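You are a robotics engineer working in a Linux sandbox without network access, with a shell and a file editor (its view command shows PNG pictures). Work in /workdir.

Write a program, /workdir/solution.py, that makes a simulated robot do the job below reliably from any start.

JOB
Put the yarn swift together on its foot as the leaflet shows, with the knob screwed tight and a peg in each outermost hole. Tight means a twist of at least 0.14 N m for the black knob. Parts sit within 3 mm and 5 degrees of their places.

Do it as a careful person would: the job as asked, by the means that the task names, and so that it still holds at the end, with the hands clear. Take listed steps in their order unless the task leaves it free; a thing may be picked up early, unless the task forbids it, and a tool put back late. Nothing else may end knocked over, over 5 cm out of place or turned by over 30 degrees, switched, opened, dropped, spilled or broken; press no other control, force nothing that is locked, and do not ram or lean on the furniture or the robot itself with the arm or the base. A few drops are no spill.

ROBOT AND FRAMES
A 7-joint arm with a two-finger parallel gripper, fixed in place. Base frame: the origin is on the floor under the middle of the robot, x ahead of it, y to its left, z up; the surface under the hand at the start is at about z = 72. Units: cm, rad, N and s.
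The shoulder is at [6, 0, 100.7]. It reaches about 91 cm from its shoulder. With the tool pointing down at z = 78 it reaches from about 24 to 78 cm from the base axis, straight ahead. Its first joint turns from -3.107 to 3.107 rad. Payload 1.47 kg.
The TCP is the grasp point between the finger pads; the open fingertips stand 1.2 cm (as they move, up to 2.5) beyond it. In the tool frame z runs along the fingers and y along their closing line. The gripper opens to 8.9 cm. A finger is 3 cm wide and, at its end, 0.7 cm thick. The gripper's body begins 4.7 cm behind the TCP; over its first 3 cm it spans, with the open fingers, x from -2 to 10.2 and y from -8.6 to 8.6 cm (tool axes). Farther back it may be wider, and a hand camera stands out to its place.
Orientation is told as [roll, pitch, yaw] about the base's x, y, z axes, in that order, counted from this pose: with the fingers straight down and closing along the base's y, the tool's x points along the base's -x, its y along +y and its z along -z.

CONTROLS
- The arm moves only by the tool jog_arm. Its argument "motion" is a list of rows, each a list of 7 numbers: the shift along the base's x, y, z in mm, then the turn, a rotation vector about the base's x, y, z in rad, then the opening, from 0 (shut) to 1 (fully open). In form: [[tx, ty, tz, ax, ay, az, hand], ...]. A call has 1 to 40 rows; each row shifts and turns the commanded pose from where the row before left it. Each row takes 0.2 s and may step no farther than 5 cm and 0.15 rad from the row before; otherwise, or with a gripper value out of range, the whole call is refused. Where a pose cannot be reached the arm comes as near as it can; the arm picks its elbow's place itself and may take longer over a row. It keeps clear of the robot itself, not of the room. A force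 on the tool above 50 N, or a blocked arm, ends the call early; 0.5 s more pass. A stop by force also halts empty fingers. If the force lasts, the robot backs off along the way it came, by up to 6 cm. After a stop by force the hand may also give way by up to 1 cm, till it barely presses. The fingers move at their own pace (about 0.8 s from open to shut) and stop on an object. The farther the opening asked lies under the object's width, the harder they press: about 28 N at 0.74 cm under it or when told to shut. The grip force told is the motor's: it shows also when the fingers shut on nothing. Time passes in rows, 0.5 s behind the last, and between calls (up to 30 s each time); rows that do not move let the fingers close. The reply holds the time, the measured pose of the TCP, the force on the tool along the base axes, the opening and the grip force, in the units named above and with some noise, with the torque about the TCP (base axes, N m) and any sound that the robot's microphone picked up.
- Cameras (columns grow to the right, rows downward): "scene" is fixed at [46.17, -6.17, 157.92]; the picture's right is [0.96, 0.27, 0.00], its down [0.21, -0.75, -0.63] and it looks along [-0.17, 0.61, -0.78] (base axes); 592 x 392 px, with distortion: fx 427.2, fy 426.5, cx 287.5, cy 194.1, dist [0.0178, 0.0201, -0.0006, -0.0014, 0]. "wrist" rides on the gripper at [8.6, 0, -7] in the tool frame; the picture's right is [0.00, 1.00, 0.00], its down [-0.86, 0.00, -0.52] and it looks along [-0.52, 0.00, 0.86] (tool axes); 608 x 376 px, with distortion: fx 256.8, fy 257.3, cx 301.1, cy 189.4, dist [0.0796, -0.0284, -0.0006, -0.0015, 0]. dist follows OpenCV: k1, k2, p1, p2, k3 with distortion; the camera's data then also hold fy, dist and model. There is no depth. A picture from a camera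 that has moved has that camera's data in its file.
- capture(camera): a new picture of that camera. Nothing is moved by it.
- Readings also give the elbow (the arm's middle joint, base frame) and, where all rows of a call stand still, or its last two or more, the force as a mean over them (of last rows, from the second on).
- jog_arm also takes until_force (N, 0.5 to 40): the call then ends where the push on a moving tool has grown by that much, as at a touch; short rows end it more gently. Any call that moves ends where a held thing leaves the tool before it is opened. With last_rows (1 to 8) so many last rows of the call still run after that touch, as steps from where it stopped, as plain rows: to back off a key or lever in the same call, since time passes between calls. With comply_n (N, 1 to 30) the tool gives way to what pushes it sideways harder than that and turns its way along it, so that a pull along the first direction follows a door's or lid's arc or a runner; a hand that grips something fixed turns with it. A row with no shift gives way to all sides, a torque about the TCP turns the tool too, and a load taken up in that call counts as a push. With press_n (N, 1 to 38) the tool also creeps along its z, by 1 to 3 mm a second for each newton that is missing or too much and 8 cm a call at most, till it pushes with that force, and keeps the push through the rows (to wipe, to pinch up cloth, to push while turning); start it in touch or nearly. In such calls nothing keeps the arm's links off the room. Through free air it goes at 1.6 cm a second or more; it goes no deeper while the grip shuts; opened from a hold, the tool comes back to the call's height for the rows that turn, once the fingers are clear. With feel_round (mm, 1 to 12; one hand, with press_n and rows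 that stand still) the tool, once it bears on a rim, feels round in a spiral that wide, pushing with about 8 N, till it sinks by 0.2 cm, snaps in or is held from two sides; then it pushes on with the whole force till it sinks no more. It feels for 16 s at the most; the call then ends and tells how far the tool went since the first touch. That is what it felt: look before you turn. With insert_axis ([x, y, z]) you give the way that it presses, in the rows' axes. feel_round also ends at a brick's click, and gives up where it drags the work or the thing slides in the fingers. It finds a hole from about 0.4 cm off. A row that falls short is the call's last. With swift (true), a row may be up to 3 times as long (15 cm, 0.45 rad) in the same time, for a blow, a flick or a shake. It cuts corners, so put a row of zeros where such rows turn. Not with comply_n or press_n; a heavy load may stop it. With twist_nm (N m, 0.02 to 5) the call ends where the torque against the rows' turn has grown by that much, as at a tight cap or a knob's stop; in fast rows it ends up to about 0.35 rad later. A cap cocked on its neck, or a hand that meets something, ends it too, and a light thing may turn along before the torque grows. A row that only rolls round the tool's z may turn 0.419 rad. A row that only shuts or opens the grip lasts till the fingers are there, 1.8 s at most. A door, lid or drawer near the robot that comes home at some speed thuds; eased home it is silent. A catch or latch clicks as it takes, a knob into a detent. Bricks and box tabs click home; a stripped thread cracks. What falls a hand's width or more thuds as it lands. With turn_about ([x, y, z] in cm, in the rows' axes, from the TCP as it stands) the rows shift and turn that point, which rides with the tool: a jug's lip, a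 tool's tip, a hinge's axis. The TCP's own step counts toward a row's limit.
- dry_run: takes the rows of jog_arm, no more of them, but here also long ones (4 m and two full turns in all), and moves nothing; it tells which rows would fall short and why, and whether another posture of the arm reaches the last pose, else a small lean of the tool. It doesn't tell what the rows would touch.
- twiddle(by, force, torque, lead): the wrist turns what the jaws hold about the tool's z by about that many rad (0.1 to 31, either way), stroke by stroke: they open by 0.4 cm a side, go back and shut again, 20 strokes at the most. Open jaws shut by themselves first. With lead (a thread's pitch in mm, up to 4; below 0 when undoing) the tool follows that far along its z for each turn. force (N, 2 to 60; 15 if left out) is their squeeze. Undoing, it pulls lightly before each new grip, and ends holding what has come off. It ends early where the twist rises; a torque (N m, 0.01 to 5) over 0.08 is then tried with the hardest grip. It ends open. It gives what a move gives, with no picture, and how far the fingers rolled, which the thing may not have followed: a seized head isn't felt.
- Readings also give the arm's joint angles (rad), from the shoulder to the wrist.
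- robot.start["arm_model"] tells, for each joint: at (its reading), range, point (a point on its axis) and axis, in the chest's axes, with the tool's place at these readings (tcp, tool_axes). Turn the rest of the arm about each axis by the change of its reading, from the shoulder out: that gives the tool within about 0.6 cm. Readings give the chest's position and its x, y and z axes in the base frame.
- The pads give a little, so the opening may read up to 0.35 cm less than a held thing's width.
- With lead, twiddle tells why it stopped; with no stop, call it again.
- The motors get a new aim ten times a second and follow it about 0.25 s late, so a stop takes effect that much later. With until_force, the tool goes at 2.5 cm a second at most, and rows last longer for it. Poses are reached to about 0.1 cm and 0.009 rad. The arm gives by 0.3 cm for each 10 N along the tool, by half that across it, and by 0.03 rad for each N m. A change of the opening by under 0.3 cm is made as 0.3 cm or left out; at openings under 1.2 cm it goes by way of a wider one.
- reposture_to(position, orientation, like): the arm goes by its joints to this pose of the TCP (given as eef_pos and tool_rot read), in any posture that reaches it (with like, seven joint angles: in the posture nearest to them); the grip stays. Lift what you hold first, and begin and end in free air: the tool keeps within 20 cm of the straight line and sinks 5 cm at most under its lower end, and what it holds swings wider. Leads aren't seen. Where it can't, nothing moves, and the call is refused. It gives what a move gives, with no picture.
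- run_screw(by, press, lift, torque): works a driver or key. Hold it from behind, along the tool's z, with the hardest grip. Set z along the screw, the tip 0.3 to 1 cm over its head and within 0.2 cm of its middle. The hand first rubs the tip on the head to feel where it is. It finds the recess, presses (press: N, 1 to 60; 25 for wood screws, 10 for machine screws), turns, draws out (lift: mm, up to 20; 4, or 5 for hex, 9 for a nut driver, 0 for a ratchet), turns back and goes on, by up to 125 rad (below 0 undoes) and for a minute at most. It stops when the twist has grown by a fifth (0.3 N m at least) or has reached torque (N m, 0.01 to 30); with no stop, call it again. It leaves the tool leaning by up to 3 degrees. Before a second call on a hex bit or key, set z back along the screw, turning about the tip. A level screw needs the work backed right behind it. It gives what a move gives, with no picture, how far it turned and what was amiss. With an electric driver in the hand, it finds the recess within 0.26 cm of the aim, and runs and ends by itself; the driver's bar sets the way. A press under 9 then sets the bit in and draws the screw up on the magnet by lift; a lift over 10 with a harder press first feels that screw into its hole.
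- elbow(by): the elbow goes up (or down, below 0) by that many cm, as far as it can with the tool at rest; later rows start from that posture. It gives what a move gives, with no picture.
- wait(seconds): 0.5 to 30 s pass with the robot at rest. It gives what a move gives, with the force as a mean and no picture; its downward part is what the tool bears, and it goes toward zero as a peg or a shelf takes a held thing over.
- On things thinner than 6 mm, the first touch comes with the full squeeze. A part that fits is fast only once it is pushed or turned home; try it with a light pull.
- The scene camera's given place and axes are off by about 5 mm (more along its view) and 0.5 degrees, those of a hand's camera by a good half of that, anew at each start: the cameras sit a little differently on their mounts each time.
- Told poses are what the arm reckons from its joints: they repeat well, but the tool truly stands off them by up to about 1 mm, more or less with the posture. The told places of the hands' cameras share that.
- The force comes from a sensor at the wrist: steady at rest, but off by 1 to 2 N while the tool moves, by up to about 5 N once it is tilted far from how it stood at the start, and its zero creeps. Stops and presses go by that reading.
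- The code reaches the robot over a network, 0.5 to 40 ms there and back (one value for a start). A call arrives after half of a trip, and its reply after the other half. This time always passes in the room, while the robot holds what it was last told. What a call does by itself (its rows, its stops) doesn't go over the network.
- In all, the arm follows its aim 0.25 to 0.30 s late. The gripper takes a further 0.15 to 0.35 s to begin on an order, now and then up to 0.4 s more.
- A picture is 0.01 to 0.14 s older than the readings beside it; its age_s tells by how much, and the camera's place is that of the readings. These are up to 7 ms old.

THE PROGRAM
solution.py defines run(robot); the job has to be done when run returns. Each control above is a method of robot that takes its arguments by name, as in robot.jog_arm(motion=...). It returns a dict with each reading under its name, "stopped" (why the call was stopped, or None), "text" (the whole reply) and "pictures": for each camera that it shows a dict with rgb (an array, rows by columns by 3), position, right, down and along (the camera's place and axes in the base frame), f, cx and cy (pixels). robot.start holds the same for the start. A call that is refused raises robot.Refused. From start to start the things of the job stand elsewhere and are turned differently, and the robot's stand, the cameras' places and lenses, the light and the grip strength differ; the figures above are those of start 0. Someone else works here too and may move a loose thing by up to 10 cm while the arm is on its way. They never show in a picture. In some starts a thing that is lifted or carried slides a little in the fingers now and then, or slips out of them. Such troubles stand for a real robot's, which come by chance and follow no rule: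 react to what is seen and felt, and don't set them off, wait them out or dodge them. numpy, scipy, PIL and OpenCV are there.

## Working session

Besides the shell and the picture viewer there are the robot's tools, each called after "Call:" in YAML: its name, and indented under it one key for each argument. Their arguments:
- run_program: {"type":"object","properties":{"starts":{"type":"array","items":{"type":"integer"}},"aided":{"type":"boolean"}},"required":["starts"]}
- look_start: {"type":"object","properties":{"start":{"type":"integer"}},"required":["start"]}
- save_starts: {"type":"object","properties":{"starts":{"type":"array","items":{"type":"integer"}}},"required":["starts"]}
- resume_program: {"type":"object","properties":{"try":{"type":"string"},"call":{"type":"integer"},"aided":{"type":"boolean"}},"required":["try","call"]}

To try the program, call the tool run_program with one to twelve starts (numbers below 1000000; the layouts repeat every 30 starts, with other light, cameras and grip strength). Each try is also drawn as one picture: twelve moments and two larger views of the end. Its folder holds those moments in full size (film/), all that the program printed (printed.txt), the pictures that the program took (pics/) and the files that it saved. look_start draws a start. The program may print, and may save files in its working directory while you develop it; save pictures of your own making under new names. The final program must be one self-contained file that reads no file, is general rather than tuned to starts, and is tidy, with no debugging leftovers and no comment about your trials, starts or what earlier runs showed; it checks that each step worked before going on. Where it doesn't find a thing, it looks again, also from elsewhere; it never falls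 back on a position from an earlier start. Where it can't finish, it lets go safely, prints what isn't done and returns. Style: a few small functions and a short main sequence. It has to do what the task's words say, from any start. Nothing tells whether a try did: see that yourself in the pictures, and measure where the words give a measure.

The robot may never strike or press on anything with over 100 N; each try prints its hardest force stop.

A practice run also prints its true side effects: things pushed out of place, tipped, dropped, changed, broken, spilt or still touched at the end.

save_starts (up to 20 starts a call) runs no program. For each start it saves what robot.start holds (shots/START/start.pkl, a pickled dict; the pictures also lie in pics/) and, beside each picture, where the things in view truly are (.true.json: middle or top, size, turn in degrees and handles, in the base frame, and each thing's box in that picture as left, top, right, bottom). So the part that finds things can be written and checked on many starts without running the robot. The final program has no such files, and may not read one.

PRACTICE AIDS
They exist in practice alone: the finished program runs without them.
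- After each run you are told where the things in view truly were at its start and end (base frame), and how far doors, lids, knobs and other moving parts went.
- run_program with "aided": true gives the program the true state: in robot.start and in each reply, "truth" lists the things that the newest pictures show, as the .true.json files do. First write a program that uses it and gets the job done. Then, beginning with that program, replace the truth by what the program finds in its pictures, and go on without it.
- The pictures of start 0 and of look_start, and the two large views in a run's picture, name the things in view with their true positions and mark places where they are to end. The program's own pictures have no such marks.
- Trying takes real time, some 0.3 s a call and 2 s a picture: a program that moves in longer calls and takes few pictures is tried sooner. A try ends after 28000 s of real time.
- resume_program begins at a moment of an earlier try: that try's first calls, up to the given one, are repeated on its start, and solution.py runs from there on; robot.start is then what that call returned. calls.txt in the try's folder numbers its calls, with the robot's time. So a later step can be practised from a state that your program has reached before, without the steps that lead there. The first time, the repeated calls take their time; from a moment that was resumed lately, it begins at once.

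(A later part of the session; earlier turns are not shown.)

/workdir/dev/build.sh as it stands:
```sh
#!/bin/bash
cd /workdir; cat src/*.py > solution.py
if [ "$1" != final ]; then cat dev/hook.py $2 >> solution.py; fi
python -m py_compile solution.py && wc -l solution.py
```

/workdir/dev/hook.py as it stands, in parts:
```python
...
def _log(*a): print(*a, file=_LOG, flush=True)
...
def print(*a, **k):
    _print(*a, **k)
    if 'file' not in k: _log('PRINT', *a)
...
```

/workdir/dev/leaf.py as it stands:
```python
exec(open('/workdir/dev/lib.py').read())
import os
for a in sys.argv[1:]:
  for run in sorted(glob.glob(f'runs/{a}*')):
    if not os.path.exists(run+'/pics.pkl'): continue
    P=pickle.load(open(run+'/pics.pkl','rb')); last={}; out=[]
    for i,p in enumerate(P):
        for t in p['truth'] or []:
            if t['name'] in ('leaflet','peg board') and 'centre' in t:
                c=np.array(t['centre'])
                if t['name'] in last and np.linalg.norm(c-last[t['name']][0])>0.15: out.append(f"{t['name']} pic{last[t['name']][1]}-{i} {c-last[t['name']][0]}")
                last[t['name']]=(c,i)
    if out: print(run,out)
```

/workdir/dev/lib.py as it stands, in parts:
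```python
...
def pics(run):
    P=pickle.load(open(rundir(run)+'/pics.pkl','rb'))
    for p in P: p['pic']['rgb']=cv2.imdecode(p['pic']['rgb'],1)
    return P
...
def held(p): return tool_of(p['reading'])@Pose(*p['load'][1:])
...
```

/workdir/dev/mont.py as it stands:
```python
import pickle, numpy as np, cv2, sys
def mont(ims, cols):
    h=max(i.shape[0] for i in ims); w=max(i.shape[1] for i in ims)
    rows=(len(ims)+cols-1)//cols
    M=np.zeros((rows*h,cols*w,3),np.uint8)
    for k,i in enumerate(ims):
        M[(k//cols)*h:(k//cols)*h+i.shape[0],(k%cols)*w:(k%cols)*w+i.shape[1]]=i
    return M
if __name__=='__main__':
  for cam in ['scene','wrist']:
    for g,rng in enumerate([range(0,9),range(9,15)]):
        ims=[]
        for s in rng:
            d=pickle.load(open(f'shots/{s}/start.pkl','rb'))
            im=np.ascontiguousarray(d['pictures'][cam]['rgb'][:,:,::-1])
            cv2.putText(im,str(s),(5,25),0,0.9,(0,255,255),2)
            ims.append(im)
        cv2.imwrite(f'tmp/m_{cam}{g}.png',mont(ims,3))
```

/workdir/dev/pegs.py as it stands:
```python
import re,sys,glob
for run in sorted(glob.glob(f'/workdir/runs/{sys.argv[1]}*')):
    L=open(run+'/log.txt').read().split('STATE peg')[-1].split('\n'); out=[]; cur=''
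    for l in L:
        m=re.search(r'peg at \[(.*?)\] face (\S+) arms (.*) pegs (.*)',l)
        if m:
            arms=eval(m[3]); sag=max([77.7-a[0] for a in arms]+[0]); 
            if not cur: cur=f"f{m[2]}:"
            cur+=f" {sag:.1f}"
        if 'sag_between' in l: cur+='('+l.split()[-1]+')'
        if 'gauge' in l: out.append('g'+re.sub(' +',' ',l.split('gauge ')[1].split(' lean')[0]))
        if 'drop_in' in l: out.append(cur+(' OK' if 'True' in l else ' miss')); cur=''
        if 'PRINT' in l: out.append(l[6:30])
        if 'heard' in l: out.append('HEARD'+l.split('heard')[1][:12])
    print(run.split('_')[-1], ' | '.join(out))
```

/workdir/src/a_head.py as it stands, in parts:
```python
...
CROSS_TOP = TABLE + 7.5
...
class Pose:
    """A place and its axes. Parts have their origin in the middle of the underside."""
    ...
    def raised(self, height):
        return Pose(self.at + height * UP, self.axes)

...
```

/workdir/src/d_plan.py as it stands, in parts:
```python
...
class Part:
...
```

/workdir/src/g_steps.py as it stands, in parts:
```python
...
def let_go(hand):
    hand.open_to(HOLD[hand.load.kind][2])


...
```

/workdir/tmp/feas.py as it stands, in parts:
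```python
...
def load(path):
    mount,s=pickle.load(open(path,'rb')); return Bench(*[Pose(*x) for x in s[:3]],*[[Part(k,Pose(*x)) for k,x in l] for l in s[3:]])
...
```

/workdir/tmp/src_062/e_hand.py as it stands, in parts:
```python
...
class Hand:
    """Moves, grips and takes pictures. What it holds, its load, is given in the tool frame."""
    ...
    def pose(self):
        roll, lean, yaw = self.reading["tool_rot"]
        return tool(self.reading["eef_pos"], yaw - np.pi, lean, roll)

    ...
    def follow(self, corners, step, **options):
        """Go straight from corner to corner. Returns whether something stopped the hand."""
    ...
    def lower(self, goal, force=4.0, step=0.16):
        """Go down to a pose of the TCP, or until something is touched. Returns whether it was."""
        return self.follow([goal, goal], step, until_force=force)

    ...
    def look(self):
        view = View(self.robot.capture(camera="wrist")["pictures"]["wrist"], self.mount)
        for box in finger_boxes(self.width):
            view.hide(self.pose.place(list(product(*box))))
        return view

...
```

```bash
cd /workdir && cat src/e_hand.py src/f_survey.py; cat dev/hook.py
```

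```text
# ------------------------------------------------------------------ the hand

class Hand:
    """Moves, grips and takes pictures. What it holds, its load, is given in the tool frame."""

    def __init__(self, robot):
        self.robot, self.reading = robot, robot.start
        self.opening, self.mount = FULL_OPENING, np.zeros(6)
        self.load = self.as_gripped = self.taken_from = None

    @property
    def pose(self):
        roll, lean, yaw = self.reading["tool_rot"]
        return tool(self.reading["eef_pos"], yaw - np.pi, lean, roll)

    @property
    def width(self):
        return self.reading["gripper_width"]

    @property
    def held(self):
        return self.pose @ self.load.pose

    def order(self, control, **arguments):
        try:
            self.reading = getattr(self.robot, control)(**arguments)
        except self.robot.Refused as refusal:
            raise Trouble(f"{control} was refused: {refusal}") from None

    def follow(self, corners, step, **options):
        """Go straight from corner to corner. Returns whether something stopped the hand."""
        poses = [self.pose]
        for corner in corners:
            poses += between(poses[-1], corner, step) + [corner]
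        rows = [[*10 * (b.at - a.at), *Rotation.from_matrix(b.axes @ a.axes.T).as_rotvec(), self.opening / FULL_OPENING]
                for a, b in zip(poses, poses[1:] + poses[-1:])]
        for first in range(0, len(rows), 40):
            self.order("jog_arm", motion=np.array(rows[first:first + 40]).tolist(), **options)
            if self.load and self.width < WIDTH[self.load.kind] - 0.7:
                self.load = None
                raise Trouble("a part slipped out of the fingers")
            if self.reading["stopped"]:
                return True
        return False

    def move(self, *corners, step=3.5):
        if self.follow(corners, step) or np.linalg.norm(self.pose.at - corners[-1].at) > 1.0:
            raise Trouble("the hand did not get where it should")

    def swing_over(self, point):
        """Go by the joints to high above a point of the table, with the wrist in the middle of its range."""
        outward = float(bearing(point - SHOULDER))
        above = within_reach(tool(at_height(point, LOOKOUT), outward))
        self.order("reposture_to", position=above.at.tolist(), orientation=[0.0, 0.0, outward - np.pi],
                   like=[outward, 0.3, 0.0, 1.4, 0.0, 1.1, 0.0])

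    def bring(self, goal):
        """Put the load exactly at a pose. The joints stick and overshoot, so correct by part of the error, in little hops."""
        self.move(goal.raised(0.3) @ self.load.pose.inverse(), step=1.5)
        for _ in range(8):
            nearer = Pose(self.pose.at + (goal.at - self.held.at) * [0.4, 0.4, 0.9], self.pose.axes)
            self.move(nearer.raised(0.3), nearer, step=0.2)
            if apart(goal.at, self.held.at) < 0.03:
                break

    def lower(self, goal, force=4.0, step=0.16):
        """Go down to a pose of the TCP, or until something is touched. Returns whether it was."""
        return self.follow([goal, goal], step, until_force=force)

    def feel_round(self, width_mm):
        """Ease the load over an edge of the spindle."""
        self.order("jog_arm", motion=[[0.0] * 7] * 3, press_n=4.0, feel_round=width_mm, insert_axis=[0, 0, -1])

    def is_held(self):
        """Whether the load resists a small push to either side."""
        rest = self.pose
        held = all(self.follow([rest.nudged([0, side, 0, 0, 0, 0])] * 2, 0.1, until_force=2.5) for side in (0.4, -0.4))
        self.move(rest)
        return held

    def open_to(self, opening):
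        self.opening, self.load = opening, None
        self.order("jog_arm", motion=[[0.0] * 6 + [opening / FULL_OPENING]] * 3)

    def look(self):
        view = View(self.robot.capture(camera="wrist")["pictures"]["wrist"], self.mount)
        for box in finger_boxes(self.width):
            view.hide(self.pose.place(list(product(*box))))
        return view

    def look_past_peg(self):
        view = self.look()
        view.hide(self.held.place(list(product((-1.0, 1.0), (-1.0, 1.0), (0.0, PEG_LENGTH)))))
        return view


def travel(hand, bench, goal):
    """Go to a pose over all that is in the way, and no higher. An arm is first drawn away from the leaflet."""
    corners, obstacles = [hand.pose, goal], bench.obstacles()
    if hand.load and hand.load.kind in ARMS:
        behind = bench.leaflet.axes[:, 0]
        corners.insert(1, Pose(hand.pose.at - max((hand.held.at - bench.foot.at) @ behind, 0) * behind, hand.pose.axes))
    level = [Pose(at_height(corner.at, max(hand.pose.at[2], goal.at[2])), corner.axes) for corner in corners]
    lift = 0.0
    for pose in [pose for start, end in zip(level, level[1:]) for pose in between(start, end, 1.5)]:
        lift = max(lift, lift_needed(*bench.hand_gaps(pose, max(hand.opening, round(hand.width)), obstacles)))
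        if hand.load:
            lift = max(lift, lift_needed(*gaps(hand.load.bulk(pose), obstacles)))
    hand.move(*[within_reach(corner.raised(lift)) for corner in level], goal)


def look_from(hand, bench, pose):
    """A picture from a pose, or from as near to it as there is room."""
    pose = within_reach(pose)
    travel(hand, bench, within_reach(pose.raised(lift_needed(*bench.hand_gaps(pose, hand.opening, bench.obstacles())))))
    return hand.look()


# ------------------------------------------------------------------ looking over the table

# How far a part's first guess may be off, in each of its six freedoms.
ON_TABLE = {"washer": [1, 1, 1, 0, 0, 0], "knob": [1, 1, 0, 0, 0, 0], "peg": [0.4, 0.4, 0, 0, 0, 0],
            **dict.fromkeys(ARMS, [1, 1, 0, 0, 0, 0.05])}
ON_ITS_SIDE = {"peg": [1, 0.1, 1, 0.03, 0.1, 0], **dict.fromkeys(ARMS, [1, 0, 1, 0, 0.05, 0])}
# How a fallen part lies in the strip that it shows. Its y axis is upright.
IN_STRIP = {"peg": Pose(np.array([-PEG_LENGTH / 2, 0, 0.88]), turn(np.pi / 2 * UP) @ turn([np.pi / 2, 0, 0])),
            **dict.fromkeys(ARMS, Pose(np.array([0, ARM_HEIGHT, ARM_WIDTH]) / 2, turn([np.pi / 2, 0, 0])))}
# Where the parts belong, in the frame of the cross.
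PLACES = {kind: [(SEAT[kind] - SEAT["dark"]) * UP + (kind == "peg") * HOLES[-1] * heading(k * np.pi / 2) for k in range(count)]
          for kind, count in KIT.items()}


def seats_at(kind, point):
    """The ways in which a part may be turned in its place."""
    return [flat(point, angle) for angle in {"dark": (0, np.pi), "pale": (np.pi / 2, -np.pi / 2)}.get(kind, SPINS)]


def overviews(hand, bench, attempt):
    """Pictures of the table from the left, the middle and the right; every attempt from other places."""
    outward = bench.leaflet.angle if bench.leaflet else bearing(bench.foot.at - SHOULDER)
    frame = flat(at_height(bench.foot.at, LOOKOUT) + 5 * bool(attempt) * heading(2.4 * attempt), outward)
    hand.opening = FULL_OPENING
    views = []
    for ahead, aside, facing, lean in ((-4, 20, np.pi / 2, 0), (2, 3, 0, 0.12), (-3, -18, -np.pi / 2, 0)):
        pose = within_reach(tool(frame.place([ahead, aside, 0]), outward + facing, lean))
        hand.move(within_reach(Pose(at_height(hand.pose.at, LOOKOUT), hand.pose.axes)), pose)
        views.append(hand.look())
    return views


def measure_loose(kind, guess, views, reach):
    """As measure, for a part at rest. A fallen peg may point either way; the knob may lie on the table or on the board."""
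    if guess.is_fallen:
        ways = [guess] + [guess.nudged([0, 0, PEG_LENGTH, 0, np.pi, 0])] * (kind == "peg")
        return max((measure(kind, way, views, ON_ITS_SIDE[kind], reach) for way in ways), key=lambda fit: fit[1])
    if kind != "knob":
        return measure(kind, guess, views, ON_TABLE[kind], reach)
    low, high = (measure(kind, flat(at_height(guess.at, z)), views, ON_TABLE[kind], reach) for z in (TABLE, TABLE + BOARD))
    table, seen = np.sum([view.sample(["table"], low[0].place(turned((2.3, 0.2)))) for view in views], axis=(0, 2))
    return low if low[1] + table / max(seen, 1) > high[1] + 0.5 else high


def sight(kind, bench):
    """The loose parts of a kind that the last overviews show."""
    views, foot, fitted = bench.views, bench.foot, of_kind(bench.fitted, kind)
    if kind == "peg":
        guesses = [guess for guess in find_standing_pegs(views, foot)
                   if all(apart(guess.at, bench.cross.place(peg.pose.at)) > 1.5 for peg in fitted)]
    else:
        guesses = find_arm(kind, views, foot) if kind in ARMS else find_discs(kind, views, foot)[:3]
    wanted = KIT[kind] - len(fitted)
    fits = [fit for fit in (measure_loose(kind, guess, views, 0.8) for guess in guesses) if fit[1] > 0.4]
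    if kind in ARMS or kind == "peg" and len(fits) < wanted:
        fallen = [measure_loose(kind, strip @ IN_STRIP[kind], views, 0.8) for strip in find_strips(kind, views, foot)]
        fits = sorted(fits + [fit for fit in fallen if fit[1] > 0.65], key=lambda fit: -fit[1])
    return [Part(kind, pose) for pose, _ in fits[:wanted]]


def sight_cross(bench, views, near_hub=True):
    """Measure the spindle's place and how the arms on it have turned."""
    foot, share = measure("foot", bench.foot, views, [0.1, 0.1, 0, 0, 0, 0], 0.3) if near_hub else (None, 0)
    cross = flat(at_height((foot if share > 0.3 else bench.foot).at, SEAT["dark"]), bench.cross.angle)
    arms, play = len(of_kind(bench.fitted, *ARMS)), 0.03 if near_hub else 0.1
    if arms:
        cross, share = measure("dark" if arms == 1 else "cross", cross, views, [play, play, 0, 0, 0, 0.2])
    if share > 0.4:
        bench.cross = cross


def is_seated(bench, part):
    """Whether the last overviews show a part in its seat. The arms have some play, which shifts the pegs' holes."""
    seat, play = bench.cross @ part.pose, 0.3 if part.kind == "peg" else 0.1
    pose, share = measure(part.kind, seat, bench.views, [play, play, 0.5, 0.02, 0.02, 0.02 * (part.kind in ARMS)])
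    return share > 0.45 and apart(pose.at, seat.at) < 3 * play and abs(pose.at[2] - seat.at[2]) < 0.3


def survey(hand, bench, in_work=None):
    """Find the leaflet, the cross and all loose parts, and see which seats of the kind in work are filled.

    While something is missing, look again from elsewhere.
    """
    for attempt in range(4):
        bench.views = overviews(hand, bench, attempt)
        bench.leaflet = find_leaflet(bench.views, bench.foot) or bench.leaflet
        expected = [Part(in_work, seats_at(in_work, point)[0]) for point in PLACES.get(in_work, [])]
        bench.fitted = [part for part in bench.fitted if part.kind != in_work] + expected
        if of_kind(bench.fitted, *ARMS):
            for angle in find_cross(bench.views, bench.foot):
                bench.cross = flat(bench.cross.at, bench.cross.angle + wrapped(angle - bench.cross.angle, np.pi))
            sight_cross(bench, bench.views)
        bench.fitted = [part for part in bench.fitted if part not in expected or is_seated(bench, part)]
        for view in bench.views:
            view.hide(leaflet_corners(bench.leaflet))
            for arm in of_kind(bench.fitted, *ARMS):
                view.hide((bench.cross @ arm.pose).place(BAR[abs(BAR[:, 0]) == ARM_HALF]))
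        bench.loose = [part for kind in KIT if len(of_kind(bench.fitted, kind)) < KIT[kind]
                       for part in sight(kind, bench)]
        if len(upright(bench.loose)) == KIT["peg"]:
            bench.sockets = [peg.pose.at for peg in upright(bench.loose)]
        missing = [kind for kind in KIT if len(of_kind(bench.loose + bench.fitted, kind)) < KIT[kind]]
        if not missing:
            return
    raise Stuck("not found: " + ", ".join(missing))


def seek_foot(hand):
    """The foot as the scene camera shows it; failing that, swing the arm round and look with both cameras."""
    foot, outward = find_foot(View(hand.robot.start["pictures"]["scene"])), bearing(hand.pose.at - SHOULDER)
    for aside in (0.0, 0.7, -0.7):
        if foot is None:
            hand.swing_over(SHOULDER + 45 * heading(outward + aside))
            foot = find_foot(hand.look()) or find_foot(View(hand.robot.capture(camera="scene")["pictures"]["scene"]))
    if foot is None:
        raise Stuck("not found: foot")
    return foot


def get_bearings(hand):
    """Find the foot and the leaflet, and calibrate the wrist camera."""
    bench = Bench(seek_foot(hand))
    hand.swing_over(bench.foot.at)
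    for attempt in range(4):
        views = overviews(hand, bench, attempt)
        bench.foot = measure("foot", find_foot(views[1]) or bench.foot, views, [1, 1, 0, 0, 0, 0], 1.2)[0]
        bench.leaflet = find_leaflet(views, bench.foot)
        if bench.leaflet is None:
            continue
        for view in views:
            view.hide(leaflet_corners(bench.leaflet))
        arms = {kind: pose for kind in ARMS for pose in find_arm(kind, views, bench.foot)}
        if not arms:
            continue
        nearest = min(arms.values(), key=lambda arm: apart(arm.at, SHOULDER))
        outward = bearing(nearest.at - SHOULDER)
        for facing in outward + np.array([-np.pi / 2, 0, np.pi / 2]):
            views.append(look_from(hand, bench, tool(nearest.at - 6 * heading(outward) + 21 * UP, facing)))
        hand.mount, misfit_px = calibrate(views, arms)
        bench.foot, share = measure("foot", bench.foot, views, [1, 1, 0, 0, 0, 0], 1.0)
        if misfit_px < 0.5 and share > 0.5:
            bench.cross = flat(at_height(bench.foot.at, SEAT["dark"]))
            return bench
    raise Stuck("the foot, the leaflet or the arms are not to be made out")


# ---- practice only: logging
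import pickle as _pk, time as _tm, traceback as _tb
Pose.tilt = property(lambda s: np.arccos(np.clip(s.axes[2, 2], -1, 1)))
_LOG = open('log.txt', 'w'); _PICS = []; _S = {'truth': {}, 'n': 0}
np.set_printoptions(suppress=True, linewidth=220, precision=2)
def _log(*a): print(*a, file=_LOG, flush=True)
class _Rec:
    def __init__(s, r): s.r = r; s.start = r.start; s.Refused = r.Refused; s.last = r.start
    def __getattr__(s, name):
        def call(**k):
            r = getattr(s.r, name)(**k); _S['n'] += 1
            if name == 'capture':
                p = r['pictures'][k['camera']]; h = _S.get('hand')
                _PICS.append(dict(pic={**p, 'rgb': cv2.imencode('.png', p['rgb'])[1]}, reading={a: b for a, b in s.last.items() if a not in ('pictures', 'text')}, truth=r.get('truth'), n=_S['n'], mount=h.mount.copy(),
                                  load=None if h.load is None else (h.load.kind, h.load.pose.at.copy(), h.load.pose.axes.copy())))
                _S['truth'] = r.get('truth') or []
                _log(f"  [{_S['n']}] pic {len(_PICS) - 1}", s.last['eef_pos'], s.last['tool_rot'])
            else:
                s.last = r; extra = [l for l in r['text'].split('\n') if l.startswith('heard')]
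                if r['stopped'] or extra or name != 'jog_arm' or k.get('until_force') or k.get('press_n'):
                    _log(f"  [{_S['n']}] {name} t={r['clock']}", r['eef_pos'], 'F', r['contact_force'], 'w', r['gripper_width'], (r['stopped'] or '').replace('the force on the tool changed by as much as was asked', 'TOUCH').split('; the commanded')[0][:110], extra or '', r.get('fingers rolled', ''), r.get('the tool went since the first touch', ''))
            return r
        return call
_NAME = {'washer': 'brass washer', 'knob': 'black knob', 'dark': 'dark swift arm', 'pale': 'pale swift arm', 'peg': 'swift peg', 'cross': 'dark swift arm'}
_MID = {'washer': .25, 'knob': 1.0, 'dark': .9, 'pale': .9, 'peg': 5.0, 'cross': .9}
def _vs(kind, pose):
    T = [t for t in _S['truth'] if t['name'] == _NAME.get(kind) and 'yaw' in t]
    if not T: return ''
    c = pose.place([0, 0, _MID[kind]]); t = min(T, key=lambda t: np.linalg.norm(c - t['centre']))
    a = '' if kind in SHAPE else f" dyaw {np.degrees(wrapped(pose.angle - np.radians(t['yaw'] + 90), np.pi)):.1f}"
    return f"| err {c - t['centre']}{a} truetilt {t['tilt']}"
def _wrap(name, show):
    f = globals()[name]
    def g(*a, **k):
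        if show is None: _log(name, *[x for x in a if isinstance(x, str)], *[x.kind for x in a if isinstance(x, Part)])
        r = f(*a, **k)
        if show and not (name == 'measure' and _S.get('quiet')): _log('   ', name, show(r, *a, **k))
        return r
    globals()[name] = g
_wrap('measure', lambda r, kind, pose, views, *a: f"{kind} {r[0].at} ang {np.degrees(r[0].angle):.1f} tilt {np.degrees(r[0].tilt):.1f} moved {r[0].at - pose.at} share {r[1]:.2f} views {len(views)} {_vs(kind, r[0])}")
_wrap('calibrate', lambda r, *a: r)
_wrap('best_cross', lambda r, *a: np.round(r, 2))
_wrap('find_cross', lambda r, *a: np.degrees(r))
_wrap('is_seated', lambda r, b, p: f'{r} {p.kind}')
for _n in ('survey', 'tip_over', 'stand_up', 'pick', 'insert', 'tighten', 'put_down'): _wrap(_n, None)
_sight = sight
def sight(kind, *a):
    _S['quiet'] = True; r = _sight(kind, *a); _S['quiet'] = False
    _log('    sight', kind, *[f"{p.pose.at} {_vs(kind, p.pose)[5:].split('truetilt')[0]};" for p in r]); return r
_init = Hand.__init__
def _hinit(s, r): _init(s, r); _S['hand'] = s
Hand.__init__ = _hinit
_lg = let_go
def let_go(hand): _log('    let_go', hand.load.kind, hand.held.at, 'F', hand.reading['contact_force']); _lg(hand)
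_di = guide_in
def guide_in(hand, goal, hub):
    look = hand.look_past_peg
    def spy():
        v = look(); T = [t for t in _S['truth'] if 'yaw' in t]
        _log('      peg at', hand.held.at - goal.at, 'face', round(np.degrees(wrapped(tool_angles(hand.pose)[0] - bearing(goal.at - hub)))), 'arms', [t['foot_top_z'] for t in T if 'arm' in t['name']], 'pegs', [(t['centre'][2], t['tilt']) for t in T if t['name'] == 'swift peg' and t['centre'][2] != 77.5]); return v
    hand.look_past_peg = spy; r = _di(hand, goal, hub); del hand.look_past_peg; _log('    drop_in', r); return r
_wrap('sag_between', lambda r, *a: f'{r:.2f}')
_wrap('centred_on_hole', lambda r, view, seat: f'{r.at} shift {r.at - seat.at} {r is seat}')
_wrap('sight_hole', lambda r, hand, bench, seat: f"{r.at} shift {r.at - (bench.cross @ seat).at}")
_wrap('sight_seat', lambda r, hand, bench, seat: f"{r.at} shift {r.at - (bench.cross @ seat).at}")
_fa = fit_all
def fit_all(hand, bench, kind): _pk.dump((hand.mount, _dump(bench)), open(f"state_{kind}.pkl", 'wb')); _log('STATE', kind, _S['n']); _fa(hand, bench, kind)
def _dump(b): d = lambda p: (p.at, p.axes); return d(b.foot), d(b.cross), d(b.leaflet), [(p.kind, d(p.pose)) for p in b.loose], [(p.kind, d(p.pose)) for p in b.fitted]
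def _load(robot, path):
    hand = Hand(robot); hand.mount, s = _pk.load(open(path, 'rb'))
    b = Bench(*[Pose(*x) for x in s[:3]], *[[Part(k, Pose(*x)) for k, x in l if k != 'block'] for l in s[3:]]); b.sockets = [p.pose.at for p in upright(b.loose)]
    return hand, b
_run = run; _print = print
def print(*a, **k):
    _print(*a, **k)
    if 'file' not in k: _log('PRINT', *a)
def run(robot):
    t0 = _tm.time()
    try: _run(_Rec(robot))
    except Exception: _log(_tb.format_exc()); raise
    finally:
        _pk.dump(_PICS, open('pics.pkl', 'wb')); _log('real', round(_tm.time() - t0), 'cpu', round(_tm.process_time()), 'calls', _S['n'], 'pics', len(_PICS))
_wrap('swing_cross', lambda r, hand, bench, angle: np.degrees(angle))
```

```bash
cd /workdir && ls runs/063_start156; wc -l runs/063_start156/log.txt; cut -c1-220 runs/063_start156/log.txt | head -150; cat tmp/x.py
```

```text
calls.txt
film
film.png
log.txt
pics
pics.pkl
printed.txt
solution.py
state_peg.pkl
465 runs/063_start156/log.txt
survey peg
  [2] pic 0 [20.22, 51.29, 105.96] [-0.002, 0.002, -0.742]
  [4] pic 1 [36.81, 44.18, 106.01] [0.004, 0.117, -2.307]
  [6] pic 2 [48.96, 26.36, 106.01] [0.002, 0.004, 2.403]
    find_cross [135.]
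    measure foot [37.67 40.7  72.  ] ang 0.0 tilt 0.0 moved [ 0.01 -0.01  0.  ] share 0.49 views 3 
    measure cross [37.71 40.75 77.7 ] ang 135.1 tilt 0.0 moved [0.04 0.06 0.  ] share 0.77 views 3 | err [-0.09  0.05  0.  ] truetilt 0
    measure peg [25.84 52.   77.97] ang 135.1 tilt 0.6 moved [-0.38 -0.18 -0.03] share 0.10 views 3 | err [-23.41  -0.28  -0.03] truetilt 0
    is_seated False peg
    measure peg [26.39 29.06 78.45] ang 135.1 tilt 0.4 moved [ 0.11 -0.2   0.45] share 0.07 views 3 | err [-10.82  -4.4   10.55] truetilt 90
    is_seated False peg
    measure peg [49.33 28.85 78.38] ang 135.1 tilt 0.5 moved [ 0.13 -0.48  0.38] share 0.15 views 3 | err [-6.78 -8.2   5.88] truetilt 0
    is_seated False peg
    measure peg [49.17 52.24 78.08] ang 135.1 tilt 0.1 moved [0.04 0.   0.08] share 0.87 views 3 | err [-0.12 -0.06  0.08] truetilt 0
    is_seated True peg
    sight peg [32.39 35.55 73.02]  [-0.22  0.08  0.07] ; [55.98 37.12 72.5 ]  [-0.12  0.02  0.  ] ; [59.02 34.88 72.5 ]  [-0.18 -0.02  0.  ] ;
STATE peg 6
pick peg
  [8] pic 3 [60.92, 41.1, 92.61] [-0.004, -0.002, 2.791]
  [10] pic 4 [56.63, 28.32, 92.6] [-0.004, -0.002, 2.791]
    measure peg [59.08 34.95 72.5 ] ang 0.0 tilt 0.0 moved [0.06 0.07 0.  ] share 0.89 views 2 | err [-0.12  0.05  0.  ] truetilt 0
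  [12] pic 5 [59.05, 34.96, 87.09] [0.004, 0.0, 2.789]
    measure peg [59.09 34.96 72.5 ] ang 0.0 tilt 0.0 moved [0.01 0.01 0.  ] share 0.78 views 1 | err [-0.11  0.06  0.  ] truetilt 0
  [13] jog_arm t=618.2 [59.12, 34.94, 82.6] F [0.0, -0.1, 0.1] w 2.79    
insert
  [17] pic 6 [27.08, 28.48, 92.13] [0.002, 0.007, -0.786]
    measure peg [27.01 28.53 81.88] ang -45.0 tilt 0.6 moved [-0.08  0.03 -0.15] share 1.00 views 1 | err [-0.06 -0.01 -0.12] truetilt 0
    measure peg [26.95 28.59 82.03] ang -45.0 tilt 1.0 moved [-0.14  0.09 -0.  ] share 0.82 views 1 | err [-0.1   0.03  0.03] truetilt 0
    measure cross [37.74 40.7  77.7 ] ang 135.1 tilt 0.0 moved [ 0.09 -0.01  0.  ] share 0.71 views 1 | err [-0.06 -0.    0.  ] truetilt 0
    centred_on_hole [26.36 29.27 78.  ] shift [0.05 0.05 0.  ] False
    sight_hole [26.35 29.26 78.  ] shift [0.04 0.04 0.  ]
  [20] pic 7 [26.27, 29.34, 89.99] [0.005, -0.012, -0.786]
      peg at [0.   0.03 1.89] face -90 arms [[77.7, 79.5], [77.7, 79.5]] pegs [(84.9, 1), (72.9, 90), (83.0, 0)]
    measure peg [26.41 29.25 79.77] ang -45.0 tilt 0.8 moved [-0.02  0.   -0.12] share 1.00 views 1 | err [-0.05 -0.02 -0.13] truetilt 1
  [21] jog_arm t=635.4 [26.28, 29.35, 89.04] F [0.1, -0.2, 0.0] w 1.68    
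  [22] pic 8 [26.28, 29.35, 89.04] [0.005, -0.012, -0.786]
      peg at [0.01 0.04 0.94] face -90 arms [[77.7, 79.5], [77.7, 79.5]] pegs [(84.0, 1), (72.9, 90), (83.0, 0)]
    sag_between 0.02
  [23] jog_arm t=637.7 [26.28, 29.35, 88.83] F [-0.1, -0.3, 0.1] w 1.68    
  [24] pic 9 [26.28, 29.35, 88.83] [0.007, -0.012, -0.785]
      peg at [0.02 0.05 0.73] face -90 arms [[77.7, 79.5], [77.7, 79.5]] pegs [(83.7, 1), (72.9, 90), (83.0, 0)]
    sag_between -0.00
  [25] jog_arm t=640.6 [26.25, 29.33, 88.26] F [0.3, -0.3, 0.3] w 1.68    
    drop_in True
    let_go peg [26.34 29.28 78.16] F [0.3, -0.3, 0.3]
  [26] jog_arm t=642.2 [26.25, 29.34, 88.26] F [0.1, -0.1, 0.4] w 2.83  ['heard: thud']  
survey peg
  [29] pic 10 [20.15, 51.28, 106.0] [0.005, 0.005, -0.738]
  [31] pic 11 [36.84, 44.08, 105.95] [-0.007, 0.12, -2.309]
  [33] pic 12 [48.89, 26.34, 106.04] [0.002, 0.002, 2.403]
    find_cross [165.]
    measure foot [37.7  40.69 72.  ] ang 0.0 tilt 0.0 moved [ 0.04 -0.01  0.  ] share 0.51 views 3 
    measure cross [37.71 40.69 77.7 ] ang 166.4 tilt 0.0 moved [0.01 0.   0.  ] share 0.62 views 3 | err [-0.09  0.09  0.  ] truetilt 0
    measure peg [21.77 44.34 77.87] ang 166.4 tilt 0.3 moved [-0.19 -0.15 -0.13] share 0.08 views 3 | err [-6.81 -9.54  9.97] truetilt 90
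    is_seated False peg
    measure peg [34.05 24.55 78.2 ] ang 166.4 tilt 0.5 moved [ 0.14 -0.4   0.2 ] share 0.04 views 3 | err [ 2.12 -5.72 10.3 ] truetilt 90
    is_seated False peg
    measure peg [53.43 36.65 78.16] ang 166.4 tilt 0.1 moved [-0.03 -0.24  0.16] share 0.04 views 3 | err [-2.97 -1.14  5.56] truetilt 10
    is_seated False peg
    measure peg [41.02 56.31 77.91] ang 166.4 tilt 0.7 moved [-0.48 -0.13 -0.09] share 0.12 views 3 | err [12.48  2.4  10.01] truetilt 90
    is_seated False peg
    sight peg [36.55 29.04 73.03]  [-0.18  0.02  0.07] ; [31.97 50.44 73.01]  [-0.15  0.1   0.06] ; [32.38 35.43 73.05]  [-0.19  0.06  0.08] ; [56.5  38.09 72.5 ]  [ 0.1   0.29 -0.1 ] ;
pick peg
  [35] pic 13 [51.96, 43.5, 92.6] [0.004, -0.002, -2.447]
  [37] pic 14 [60.97, 32.75, 92.57] [-0.002, 0.003, -2.443]
    measure peg [56.58 38.47 72.5 ] ang 0.0 tilt 0.0 moved [0.08 0.37 0.  ] share 0.46 views 2 | err [ 0.18  0.67 -0.1 ] truetilt 10
  [39] pic 15 [56.29, 38.16, 87.02] [-0.002, 0.499, -2.44]
    measure peg [56.6  38.46 72.5 ] ang 0.0 tilt 0.0 moved [ 0.02 -0.    0.  ] share 0.58 views 1 | err [ 0.2   0.66 -0.1 ] truetilt 10
  [40] jog_arm t=675.0 [56.31, 38.2, 82.56] F [0.2, -0.3, 0.6] w 2.79    
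insert
  [44] pic 16 [40.02, 56.86, 92.02] [-0.002, 0.496, 2.908]
    measure peg [40.2  56.3  81.88] ang 166.6 tilt 3.3 moved [-0.16 -0.5  -0.08] share 0.60 views 1 | err [ 0.55 -0.06 -0.23] truetilt 10
    measure peg [41.26 56.05 83.01] ang 166.7 tilt 3.0 moved [-0.08 -0.52  0.05] share 0.13 views 1 | err [ 1.5 -0.3  0.9] truetilt 10
    measure peg [41.52 55.98 84.  ] ang 166.7 tilt 3.7 moved [ 0.19 -0.58  0.04] share 0.35 views 1 | err [ 1.62 -0.31  1.89] truetilt 10
    measure peg [41.72 56.06 84.91] ang 166.7 tilt 3.5 moved [ 0.38 -0.5  -0.04] share 0.07 views 1 | err [ 1.75 -0.29  2.81] truetilt 10
    measure peg [41.19 56.54 86.19] ang 166.7 tilt 0.4 moved [-0.16 -0.02  0.23] share 0.06 views 1 | err [ 1.42 -0.06  4.09] truetilt 10
    measure peg [40.95 56.61 86.79] ang 166.7 tilt 2.7 moved [-0.4   0.06 -0.17] share 0.12 views 1 | err [ 1.38 -0.03  4.68] truetilt 10
    measure peg [40.46 56.22 82.96] ang 166.7 tilt 3.3 moved [ 0.1  -0.57 -0.  ] share 0.16 views 1 | err [ 0.63 -0.09  0.85] truetilt 10
    measure peg [39.39 56.53 84.13] ang 166.5 tilt 6.1 moved [-0.97 -0.26  0.17] share 0.25 views 1 | err [0.11 0.06 2.  ] truetilt 10
    measure peg [40.08 56.59 84.96] ang 166.7 tilt 2.0 moved [-0.29 -0.2  -0.  ] share 0.03 views 1 | err [0.42 0.1  2.85] truetilt 10
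    measure peg [39.81 56.78 85.95] ang 166.6 tilt 3.5 moved [-0.56 -0.   -0.01] share 0.18 views 1 | err [0.32 0.19 3.84] truetilt 10
    measure peg [39.7  56.83 87.13] ang 166.6 tilt 3.9 moved [-0.67  0.05  0.17] share 0.25 views 1 | err [0.25 0.24 5.02] truetilt 10
    measure peg [39.15 56.81 82.97] ang 166.7 tilt 1.9 moved [-0.24 -0.22  0.01] share 0.20 views 1 | err [-0.52  0.32  0.87] truetilt 10
    measure peg [39.01 57.11 84.02] ang 166.7 tilt 2.2 moved [-0.38  0.09  0.06] share 0.15 views 1 | err [-0.6   0.46  1.92] truetilt 10
    measure peg [39.29 57.01 85.05] ang 166.7 tilt 0.6 moved [-0.11 -0.01  0.09] share 0.18 views 1 | err [-0.46  0.4   2.95] truetilt 10
    measure peg [39.5  56.87 86.08] ang 166.7 tilt 1.1 moved [ 0.1  -0.15  0.12] share 0.27 views 1 | err [-0.35  0.34  3.98] truetilt 10
    measure peg [39.81 56.82 86.95] ang 166.7 tilt 2.4 moved [ 0.41 -0.19 -0.02] share 0.27 views 1 | err [-0.18  0.32  4.84] truetilt 10
PRINT the peg has slid in the fingers; looking again
put_down
  [46] jog_arm t=688.6 [55.99, 37.58, 87.63] F [1.4, -0.6, 4.9] w 1.64 stopped in row 5: TOUCH   
    let_go peg [56.63 37.87 77.59] F [1.4, -0.6, 4.9]
survey peg
  [50] pic 17 [20.17, 51.29, 106.06] [0.002, 0.0, -0.744]
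  [52] pic 18 [36.85, 44.1, 105.95] [0.003, 0.124, -2.304]
  [54] pic 19 [48.89, 26.31, 106.07] [-0.002, 0.0, 2.401]
    find_cross [161.]
    measure foot [37.71 40.68 72.  ] ang 0.0 tilt 0.0 moved [ 0.05 -0.03  0.  ] share 0.52 views 3 
    measure cross [37.68 40.68 77.7 ] ang 162.4 tilt 0.0 moved [-0.03  0.    0.  ] share 0.60 views 3 | err [-0.12  0.08  0.  ] truetilt 0
    measure peg [22.09 45.58 78.07] ang 162.4 tilt 0.2 moved [-0.14  0.    0.07] share 0.09 views 3 | err [-6.49 -8.31 10.17] truetilt 90
    is_seated False peg
    measure peg [32.62 25.27 78.69] ang 162.4 tilt 0.4 moved [-0.16  0.03  0.69] share 0.06 views 3 | err [ 0.75 -5.03 10.79] truetilt 90
    is_seated False peg
    measure peg [53.08 35.81 77.98] ang 162.4 tilt 0.2 moved [-0.04  0.03 -0.02] share 0.08 views 3 | err [ 0.18 -7.71 10.08] truetilt 90
    is_seated False peg
    measure peg [42.07 56.07 78.  ] ang 162.4 tilt 0.8 moved [-0.5  -0.05 -0.  ] share 0.13 views 3 | err [13.54  2.17 10.1 ] truetilt 90
    is_seated False peg
    sight peg [49.06 40.24 73.05]  [-0.07  0.02  0.08] ; [36.55 29.1  73.07]  [-0.2   0.04  0.09] ; [31.97 50.42 72.96]  [-0.13  0.08  0.03] ; [32.37 35.43 73.05]  [-0.19  0.07  0.09] ;
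    best_way (array([41.51, 52.79, 80.57]), array([1.26, 0.  , 0.  ]))
  [56] jog_arm t=721.5 [41.6, 52.83, 80.53] F [0.1, -0.3, 0.2] w 4.24    
  [57] jog_arm t=729.7 [35.2, 53.09, 80.54] F [0.3, -0.2, 0.2] w 4.24    
    swing_cross 187.4094024877679
survey peg
  [60] pic 20 [20.14, 51.17, 106.0] [0.002, 0.0, -0.735]
  [62] pic 21 [36.82, 44.17, 105.96] [-0.005, 0.119, -2.307]
  [64] pic 22 [49.03, 26.38, 106.03] [0.0, -0.002, 2.4]
    find_cross [6.]
    measure foot [37.68 40.7  72.  ] ang 0.0 tilt 0.0 moved [ 0.02 -0.01  0.  ] share 0.53 views 3 
    measure cross [37.65 40.66 77.7 ] ang -172.1 tilt 0.0 moved [-0.03 -0.04  0.  ] share 0.47 views 3 | err [-0.15  0.06  0.  ] truetilt 0
    measure peg [21.53 38.53 78.14] ang -172.1 tilt 0.2 moved [-0.08  0.1   0.14] share 0.09 views 3 | err [-10.35   8.22  10.24] truetilt 90
    is_seated False peg
    measure peg [39.52 24.44 78.16] ang -172.1 tilt 0.7 moved [-0.36 -0.17  0.16] share 0.11 views 3 | err [ 2.38 -9.03 10.26] truetilt 90
    is_seated False peg
    measure peg [53.86 42.96 77.9 ] ang -172.1 tilt 0.4 moved [ 0.16  0.07 -0.1 ] share 0.17 views 3 | err [ 0.95 -0.57 10.  ] truetilt 90
    is_seated False peg
    measure peg [35.68 56.45 77.96] ang -172.1 tilt 0.5 moved [ 0.26 -0.25 -0.04] share 0.05 views 3 | err [ 7.03  2.55 10.06] truetilt 90
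    is_seated False peg
    sight peg [49.09 40.27 73.03]  [-0.03  0.05  0.07] ; [36.54 29.08 73.13]  [-0.19  0.04  0.14] ; [31.97 50.4  72.99]  [-0.15  0.05  0.05] ; [32.32 35.39 72.97]  [-0.24  0.01  0.04] ;
stand_up peg
pick peg
PRINT no room to take the peg; looking again
survey peg
  [67] pic 23 [20.11, 51.25, 106.0] [0.007, 0.0, -0.744]
  [69] pic 24 [36.82, 44.3, 105.98] [-0.004, 0.12, -2.306]
  [71] pic 25 [48.95, 26.33, 106.0] [0.0, -0.003, 2.398]
    find_cross [6.]
    measure foot [37.69 40.72 72.  ] ang 0.0 tilt 0.0 moved [0.04 0.01 0.  ] share 0.53 views 3 
    measure cross [37.66 40.67 77.7 ] ang -172.1 tilt 0.0 moved [-0.03 -0.05  0.  ] share 0.48 views 3 | err [-0.14  0.07  0.  ] truetilt 0
    measure peg [21.63 38.46 78.19] ang -172.1 tilt 0.1 moved [0.02 0.02 0.19] share 0.15 views 3 | err [-10.27   8.15  10.29] truetilt 90
    is_seated False peg
    measure peg [39.51 24.44 78.03] ang -172.1 tilt 0.8 moved [-0.37 -0.18  0.03] share 0.11 views 3 | err [ 2.37 -9.03 10.13] truetilt 90
    is_seated False peg
    measure peg [53.8  43.04 78.28] ang -172.1 tilt 0.3 moved [0.1  0.15 0.28] share 0.19 views 3 | err [ 0.9  -0.48 10.38] truetilt 90
    is_seated False peg
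    measure peg [35.83 56.32 78.13] ang -172.1 tilt 0.7 moved [ 0.41 -0.39  0.13] share 0.08 views 3 | err [ 7.18  2.42 10.23] truetilt 90
    is_seated False peg
    sight peg [49.13 40.33 73.02]  [0.02 0.09 0.06] ; [36.52 29.1  73.1 ]  [-0.21  0.07  0.12] ; [31.96 50.41 72.99]  [-0.14  0.08  0.05] ; [32.35 35.4  72.97]  [-0.22  0.02  0.03] ;
stand_up peg
pick peg
PRINT no room to take the peg; looking again
survey peg

_wrap('best_way', lambda r, *a: (r[0].at, tool_angles(r[0])))
def _run(robot):
    hand, bench = _load(robot, '/workdir/tmp/st.pkl')
    survey(hand, bench, 'peg')
    fit_all(hand, bench, 'peg')
```

```bash
cd /workdir && sed -n 195,232p runs/063_start156/calls.txt | cut -c1-200; cat dev/lib.py | head -60; ls dev; cat dev/l.sh dev/sum.sh
```

```text
195 581.5 s jog_arm
196 583.2 s jog_arm
197 587.5 s jog_arm
198 589.4 s jog_arm
199 592.6 s jog_arm
200 592.6 s capture
201 596.7 s jog_arm
202 596.7 s capture
203 600.9 s jog_arm
204 600.9 s capture
205 607.6 s jog_arm
206 607.6 s capture
207 610.2 s jog_arm
208 610.2 s capture
209 613.8 s jog_arm
210 613.8 s capture
211 618.2 s jog_arm
212 619.7 s jog_arm
213 621.5 s jog_arm
214 628.2 s jog_arm
215 628.2 s capture
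216 629.8 s jog_arm
217 631.6 s jog_arm
218 631.6 s capture
219 635.4 s jog_arm
220 635.4 s capture
221 637.7 s jog_arm
222 637.7 s capture
223 640.6 s jog_arm
224 642.2 s jog_arm
225 644.1 s jog_arm
226 647.5 s jog_arm
227 647.5 s capture
228 651.6 s jog_arm
229 651.6 s capture
230 655.8 s jog_arm
231 655.8 s capture
232 663.6 s jog_arm
import glob, pickle, time, sys
exec(''.join(open(f).read() for f in sorted(glob.glob('/workdir/src/*.py'))))
sys.path.insert(0,'/workdir/dev')
from mont import mont
np.set_printoptions(suppress=True,linewidth=220,precision=2)
def tool_of(l): return Pose(np.array(l['eef_pos']),Rotation.from_euler('xyz',l['tool_rot']).as_matrix()@np.diag([-1.,1,-1]))
def mkview(r,l,mount=np.zeros(6),leaf=None):
    v=View(r['pictures']['wrist'],mount)
    for b in finger_boxes(l['gripper_width']): v.hide(tool_of(l).place(list(product(*b))))
    if leaf is not None: v.hide(leaflet_corners(leaf))
    return v
def rundir(a): return sorted(glob.glob(f'/workdir/runs/{a}*'))[-1] if not a.startswith('runs') else a
def pics(run):
    P=pickle.load(open(rundir(run)+'/pics.pkl','rb'))
    for p in P: p['pic']['rgb']=cv2.imdecode(p['pic']['rgb'],1)
    return P
def pv(p,leaf=None): return mkview({'pictures':{'wrist':p['pic']}},p['reading'],p['mount'],leaf)
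def held(p): return tool_of(p['reading'])@Pose(*p['load'][1:])
def bgr(p,name='',draw=None):
    im=np.ascontiguousarray(p['pic']['rgb'][:,:,::-1])
    if draw: draw(im)
    im=np.ascontiguousarray(im[::-1,::-1]); cv2.putText(im,str(name),(5,366),0,0.6,(0,255,255),1); return im
Pose.tilt = property(lambda s: np.arccos(np.clip(s.axes[2, 2], -1, 1)))
aim.py
armpick.py
ba.py
base.py
build.sh
cal2.py
cam.py
col.py
cons.py
ed.py
ed2.py
exp.py
foot.py
foot2.py
grid.py
holes.py
holes2.py
hook.py
inhand.py
knobs.py
l.sh
land.py
lay.py
leaf.py
lib.py
miss.py
missov.py
mkhold.py
mont.py
ov.py
pegov.py
pegs.py
prof.py
sagstat.py
seated.py
show.py
slid.py
slides.py
sum.sh
swing.py
t1.py
t2.py
t3.py
t4.py
t5.py
t6.py
tr.py
v.py
v2.py
#!/bin/bash
# dev/l.sh RUN FROM-PATTERN [lines]
sed -n "/$2/,\$p" /workdir/runs/$1/log.txt | grep -v 'measure foot\|find_cross' | sed 's/stopped in row [0-9]*: //; s/  */ /g; s/jog_arm //' | cut -c1-${W:-170} | head -${3:-60}
#!/bin/bash
cd /workdir; date; python dev/pegs.py $1 | sed 's/ 0.0 0.0(/(/g; s/ 0.0(/(/g; s/The swift is put togethe/DONE/; s/([-0-9.]*)([-0-9.]*) OK//g; s/the peg has slid in the /slid/g'; python dev/leaf.py $1
for r in runs/$1_*; do echo -n "${r##*start}:$(sed -n '/STATE washer/,/STATE peg/p' $r/log.txt | grep '^pick\|sight_seat\|sank\|swing_cross\|put_down' | sed 's/^pick \(.\).*/ \1/; s/.*sight_seat.*/./; s/.*sank.*/f/; s/.*swing_cross.*/ SWING/; s/put_down/P/' | tr -d '\n') | "; done; echo
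```

```bash
cd /workdir && python - <<'E'
import pickle, cv2, numpy as np
P=pickle.load(open('runs/063_start156/pics.pkl','rb'))
ims=[cv2.imdecode(P[i]['pic']['rgb'],1) for i in (1,7,9,11)]
im=np.vstack([np.hstack(ims[:2]),np.hstack(ims[2:])])
cv2.imwrite('tmp/a.png',im[...,::-1])
for i in (7,8,9,10,11): print(i,[(t['name'][:9],t['centre'],t.get('tilt'),t.get('yaw')) for t in P[i]['truth'] if 'yaw' in t and ('peg' in t['name'] or 'arm' in t['name'])])
E
```

```text
7 [('dark swif', [37.8, 40.7, 78.6], 0, 45.0), ('pale swif', [37.8, 40.7, 78.6], 0, -45.0), ('swift peg', [26.4, 29.3, 84.9], 1, 119.0), ('swift peg', [56.1, 37.1, 77.5], 0, -36.0), ('swift peg', [37.2, 33.5, 72.9], 90, -113.0), ('swift peg', [49.3, 52.3, 83.0], 0, 89.0), ('peg board', [50.3, 26.0, 73.0], 0, -36.0)]
8 [('dark swif', [37.8, 40.7, 78.6], 0, 45.0), ('pale swif', [37.8, 40.7, 78.6], 0, -45.0), ('swift peg', [26.4, 29.3, 84.0], 1, 119.0), ('swift peg', [56.1, 37.1, 77.5], 0, -36.0), ('swift peg', [37.2, 33.5, 72.9], 90, -113.0), ('swift peg', [49.3, 52.2, 83.0], 0, 89.0), ('peg board', [50.3, 26.0, 73.0], 0, -36.0)]
9 [('dark swif', [37.8, 40.7, 78.6], 0, 45.0), ('pale swif', [37.8, 40.7, 78.6], 0, -45.0), ('swift peg', [26.4, 29.3, 83.7], 1, 119.0), ('swift peg', [56.1, 37.1, 77.5], 0, -36.0), ('swift peg', [37.2, 33.5, 72.9], 90, -113.0), ('swift peg', [49.3, 52.2, 83.0], 0, 89.0), ('peg board', [50.3, 26.0, 73.0], 0, -36.0)]
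10 [('dark swif', [37.8, 40.6, 78.6], 0, 75.0), ('pale swif', [37.8, 40.6, 78.6], 0, -13.0), ('swift peg', [31.9, 30.3, 72.9], 90, 75.0), ('swift peg', [56.4, 37.8, 77.6], 10, -37.0), ('swift peg', [37.2, 33.5, 72.9], 90, -113.0), ('swift peg', [28.6, 53.9, 72.9], 90, -136.0)]
11 [('dark swif', [37.8, 40.6, 78.6], 0, 75.0), ('pale swif', [37.8, 40.6, 78.6], 0, -13.0), ('swift peg', [31.9, 30.3, 72.9], 90, 75.0), ('swift peg', [56.4, 37.8, 77.6], 10, -37.0), ('swift peg', [37.2, 33.5, 72.9], 90, -113.0), ('swift peg', [28.6, 53.9, 72.9], 90, -136.0), ('peg board', [50.3, 26.0, 73.0], 0, -36.0)]
```

View /workdir/tmp/a.png

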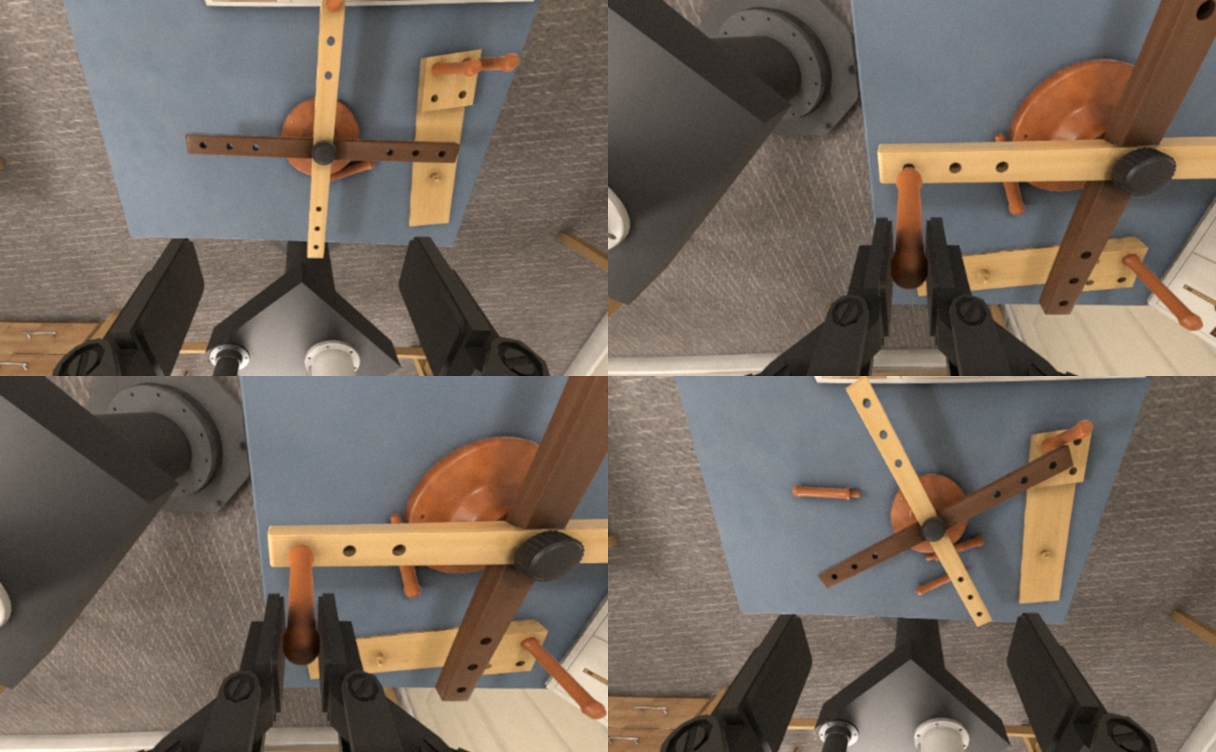

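```bash
cd /workdir && cat > tmp/x.py <<'E'
def _T(hand, tag):
    hand.look()
    _log(tag, 'tcp', hand.pose.at, 'w', hand.width, 'F', hand.reading['contact_force'], [(t['name'][:5], t['centre'], t.get('tilt'), t.get('yaw')) for t in _S['truth'] if 'yaw' in t and ('swift' in t['name'])and t['centre'][2] > 78])
def _run(robot):
    hand = Hand(robot); hand.reading = dict(hand.reading)
    p = _pk.load(open('/workdir/runs/063_start156/pics.pkl', 'rb'))[9]
    hand.mount = p['mount']; hand.reading = p['reading']; hand.opening = 0.0
    hand.load = Part('peg', Pose(*p['load'][1:]))
    hand.lower(hand.pose.raised(CROSS_TOP - 1.3 - hand.held.at[2]), force=2.5, step=0.08)
    _T(hand, 'lowered')
    let_go(hand)
    _T(hand, 'opened')
    hand.follow([hand.pose.raised(4.0)], step=1.0)
    _T(hand, 'raised')
E
dev/build.sh dev tmp/x.py
```

```text
1519 solution.py
```

Call:
resume_program:
  try: "063_start156"
  call: 222
  aided: true

```text
start 156: the program ran to its end; ended at 644 s after 6 calls; force stops 0; side effects: none; picture: runs/064_start156/film.png
truly, at the start (base frame, cm): brass washer middle [47.7, 22.3, 73.4], turned -36.0 degrees; dark swift arm middle [25.3, 56.4, 72.9], turned -45.0 degrees; pale swift arm middle [23.8, 64.3, 72.9], turned -42.0 degrees; swift peg middle [59.2, 34.9, 77.5], turned -36.0 degrees; swift peg middle [56.1, 37.1, 77.5], turned -36.0 degrees; swift peg middle [56.9, 31.8, 77.5], turned -36.0 degrees; swift peg middle [53.9, 34.0, 77.5], turned -36.0 degrees; black knob middle [39.5, 31.2, 73.0], turned -159.0 degrees; peg board middle [50.3, 26.0, 73.0], turned -36.0 degrees
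truly, at the end (base frame, cm): dark swift arm middle [37.8, 40.7, 78.6], turned 45.0 degrees; pale swift arm middle [37.8, 40.7, 78.6], turned -45.0 degrees; swift peg middle [26.4, 29.3, 83.0], turned 126.0 degrees; swift peg middle [56.1, 37.1, 77.5], turned -36.0 degrees; swift peg middle [37.2, 33.5, 72.9], turned -113.0 degrees; swift peg middle [49.3, 52.2, 83.0], turned 89.0 degrees; black knob middle [37.8, 40.7, 80.6], turned 177.0 degrees; peg board middle [50.3, 26.0, 73.0], turned -36.0 degrees; leaflet middle [60.3, 56.5, 85.3], turned -42.0 degrees
```

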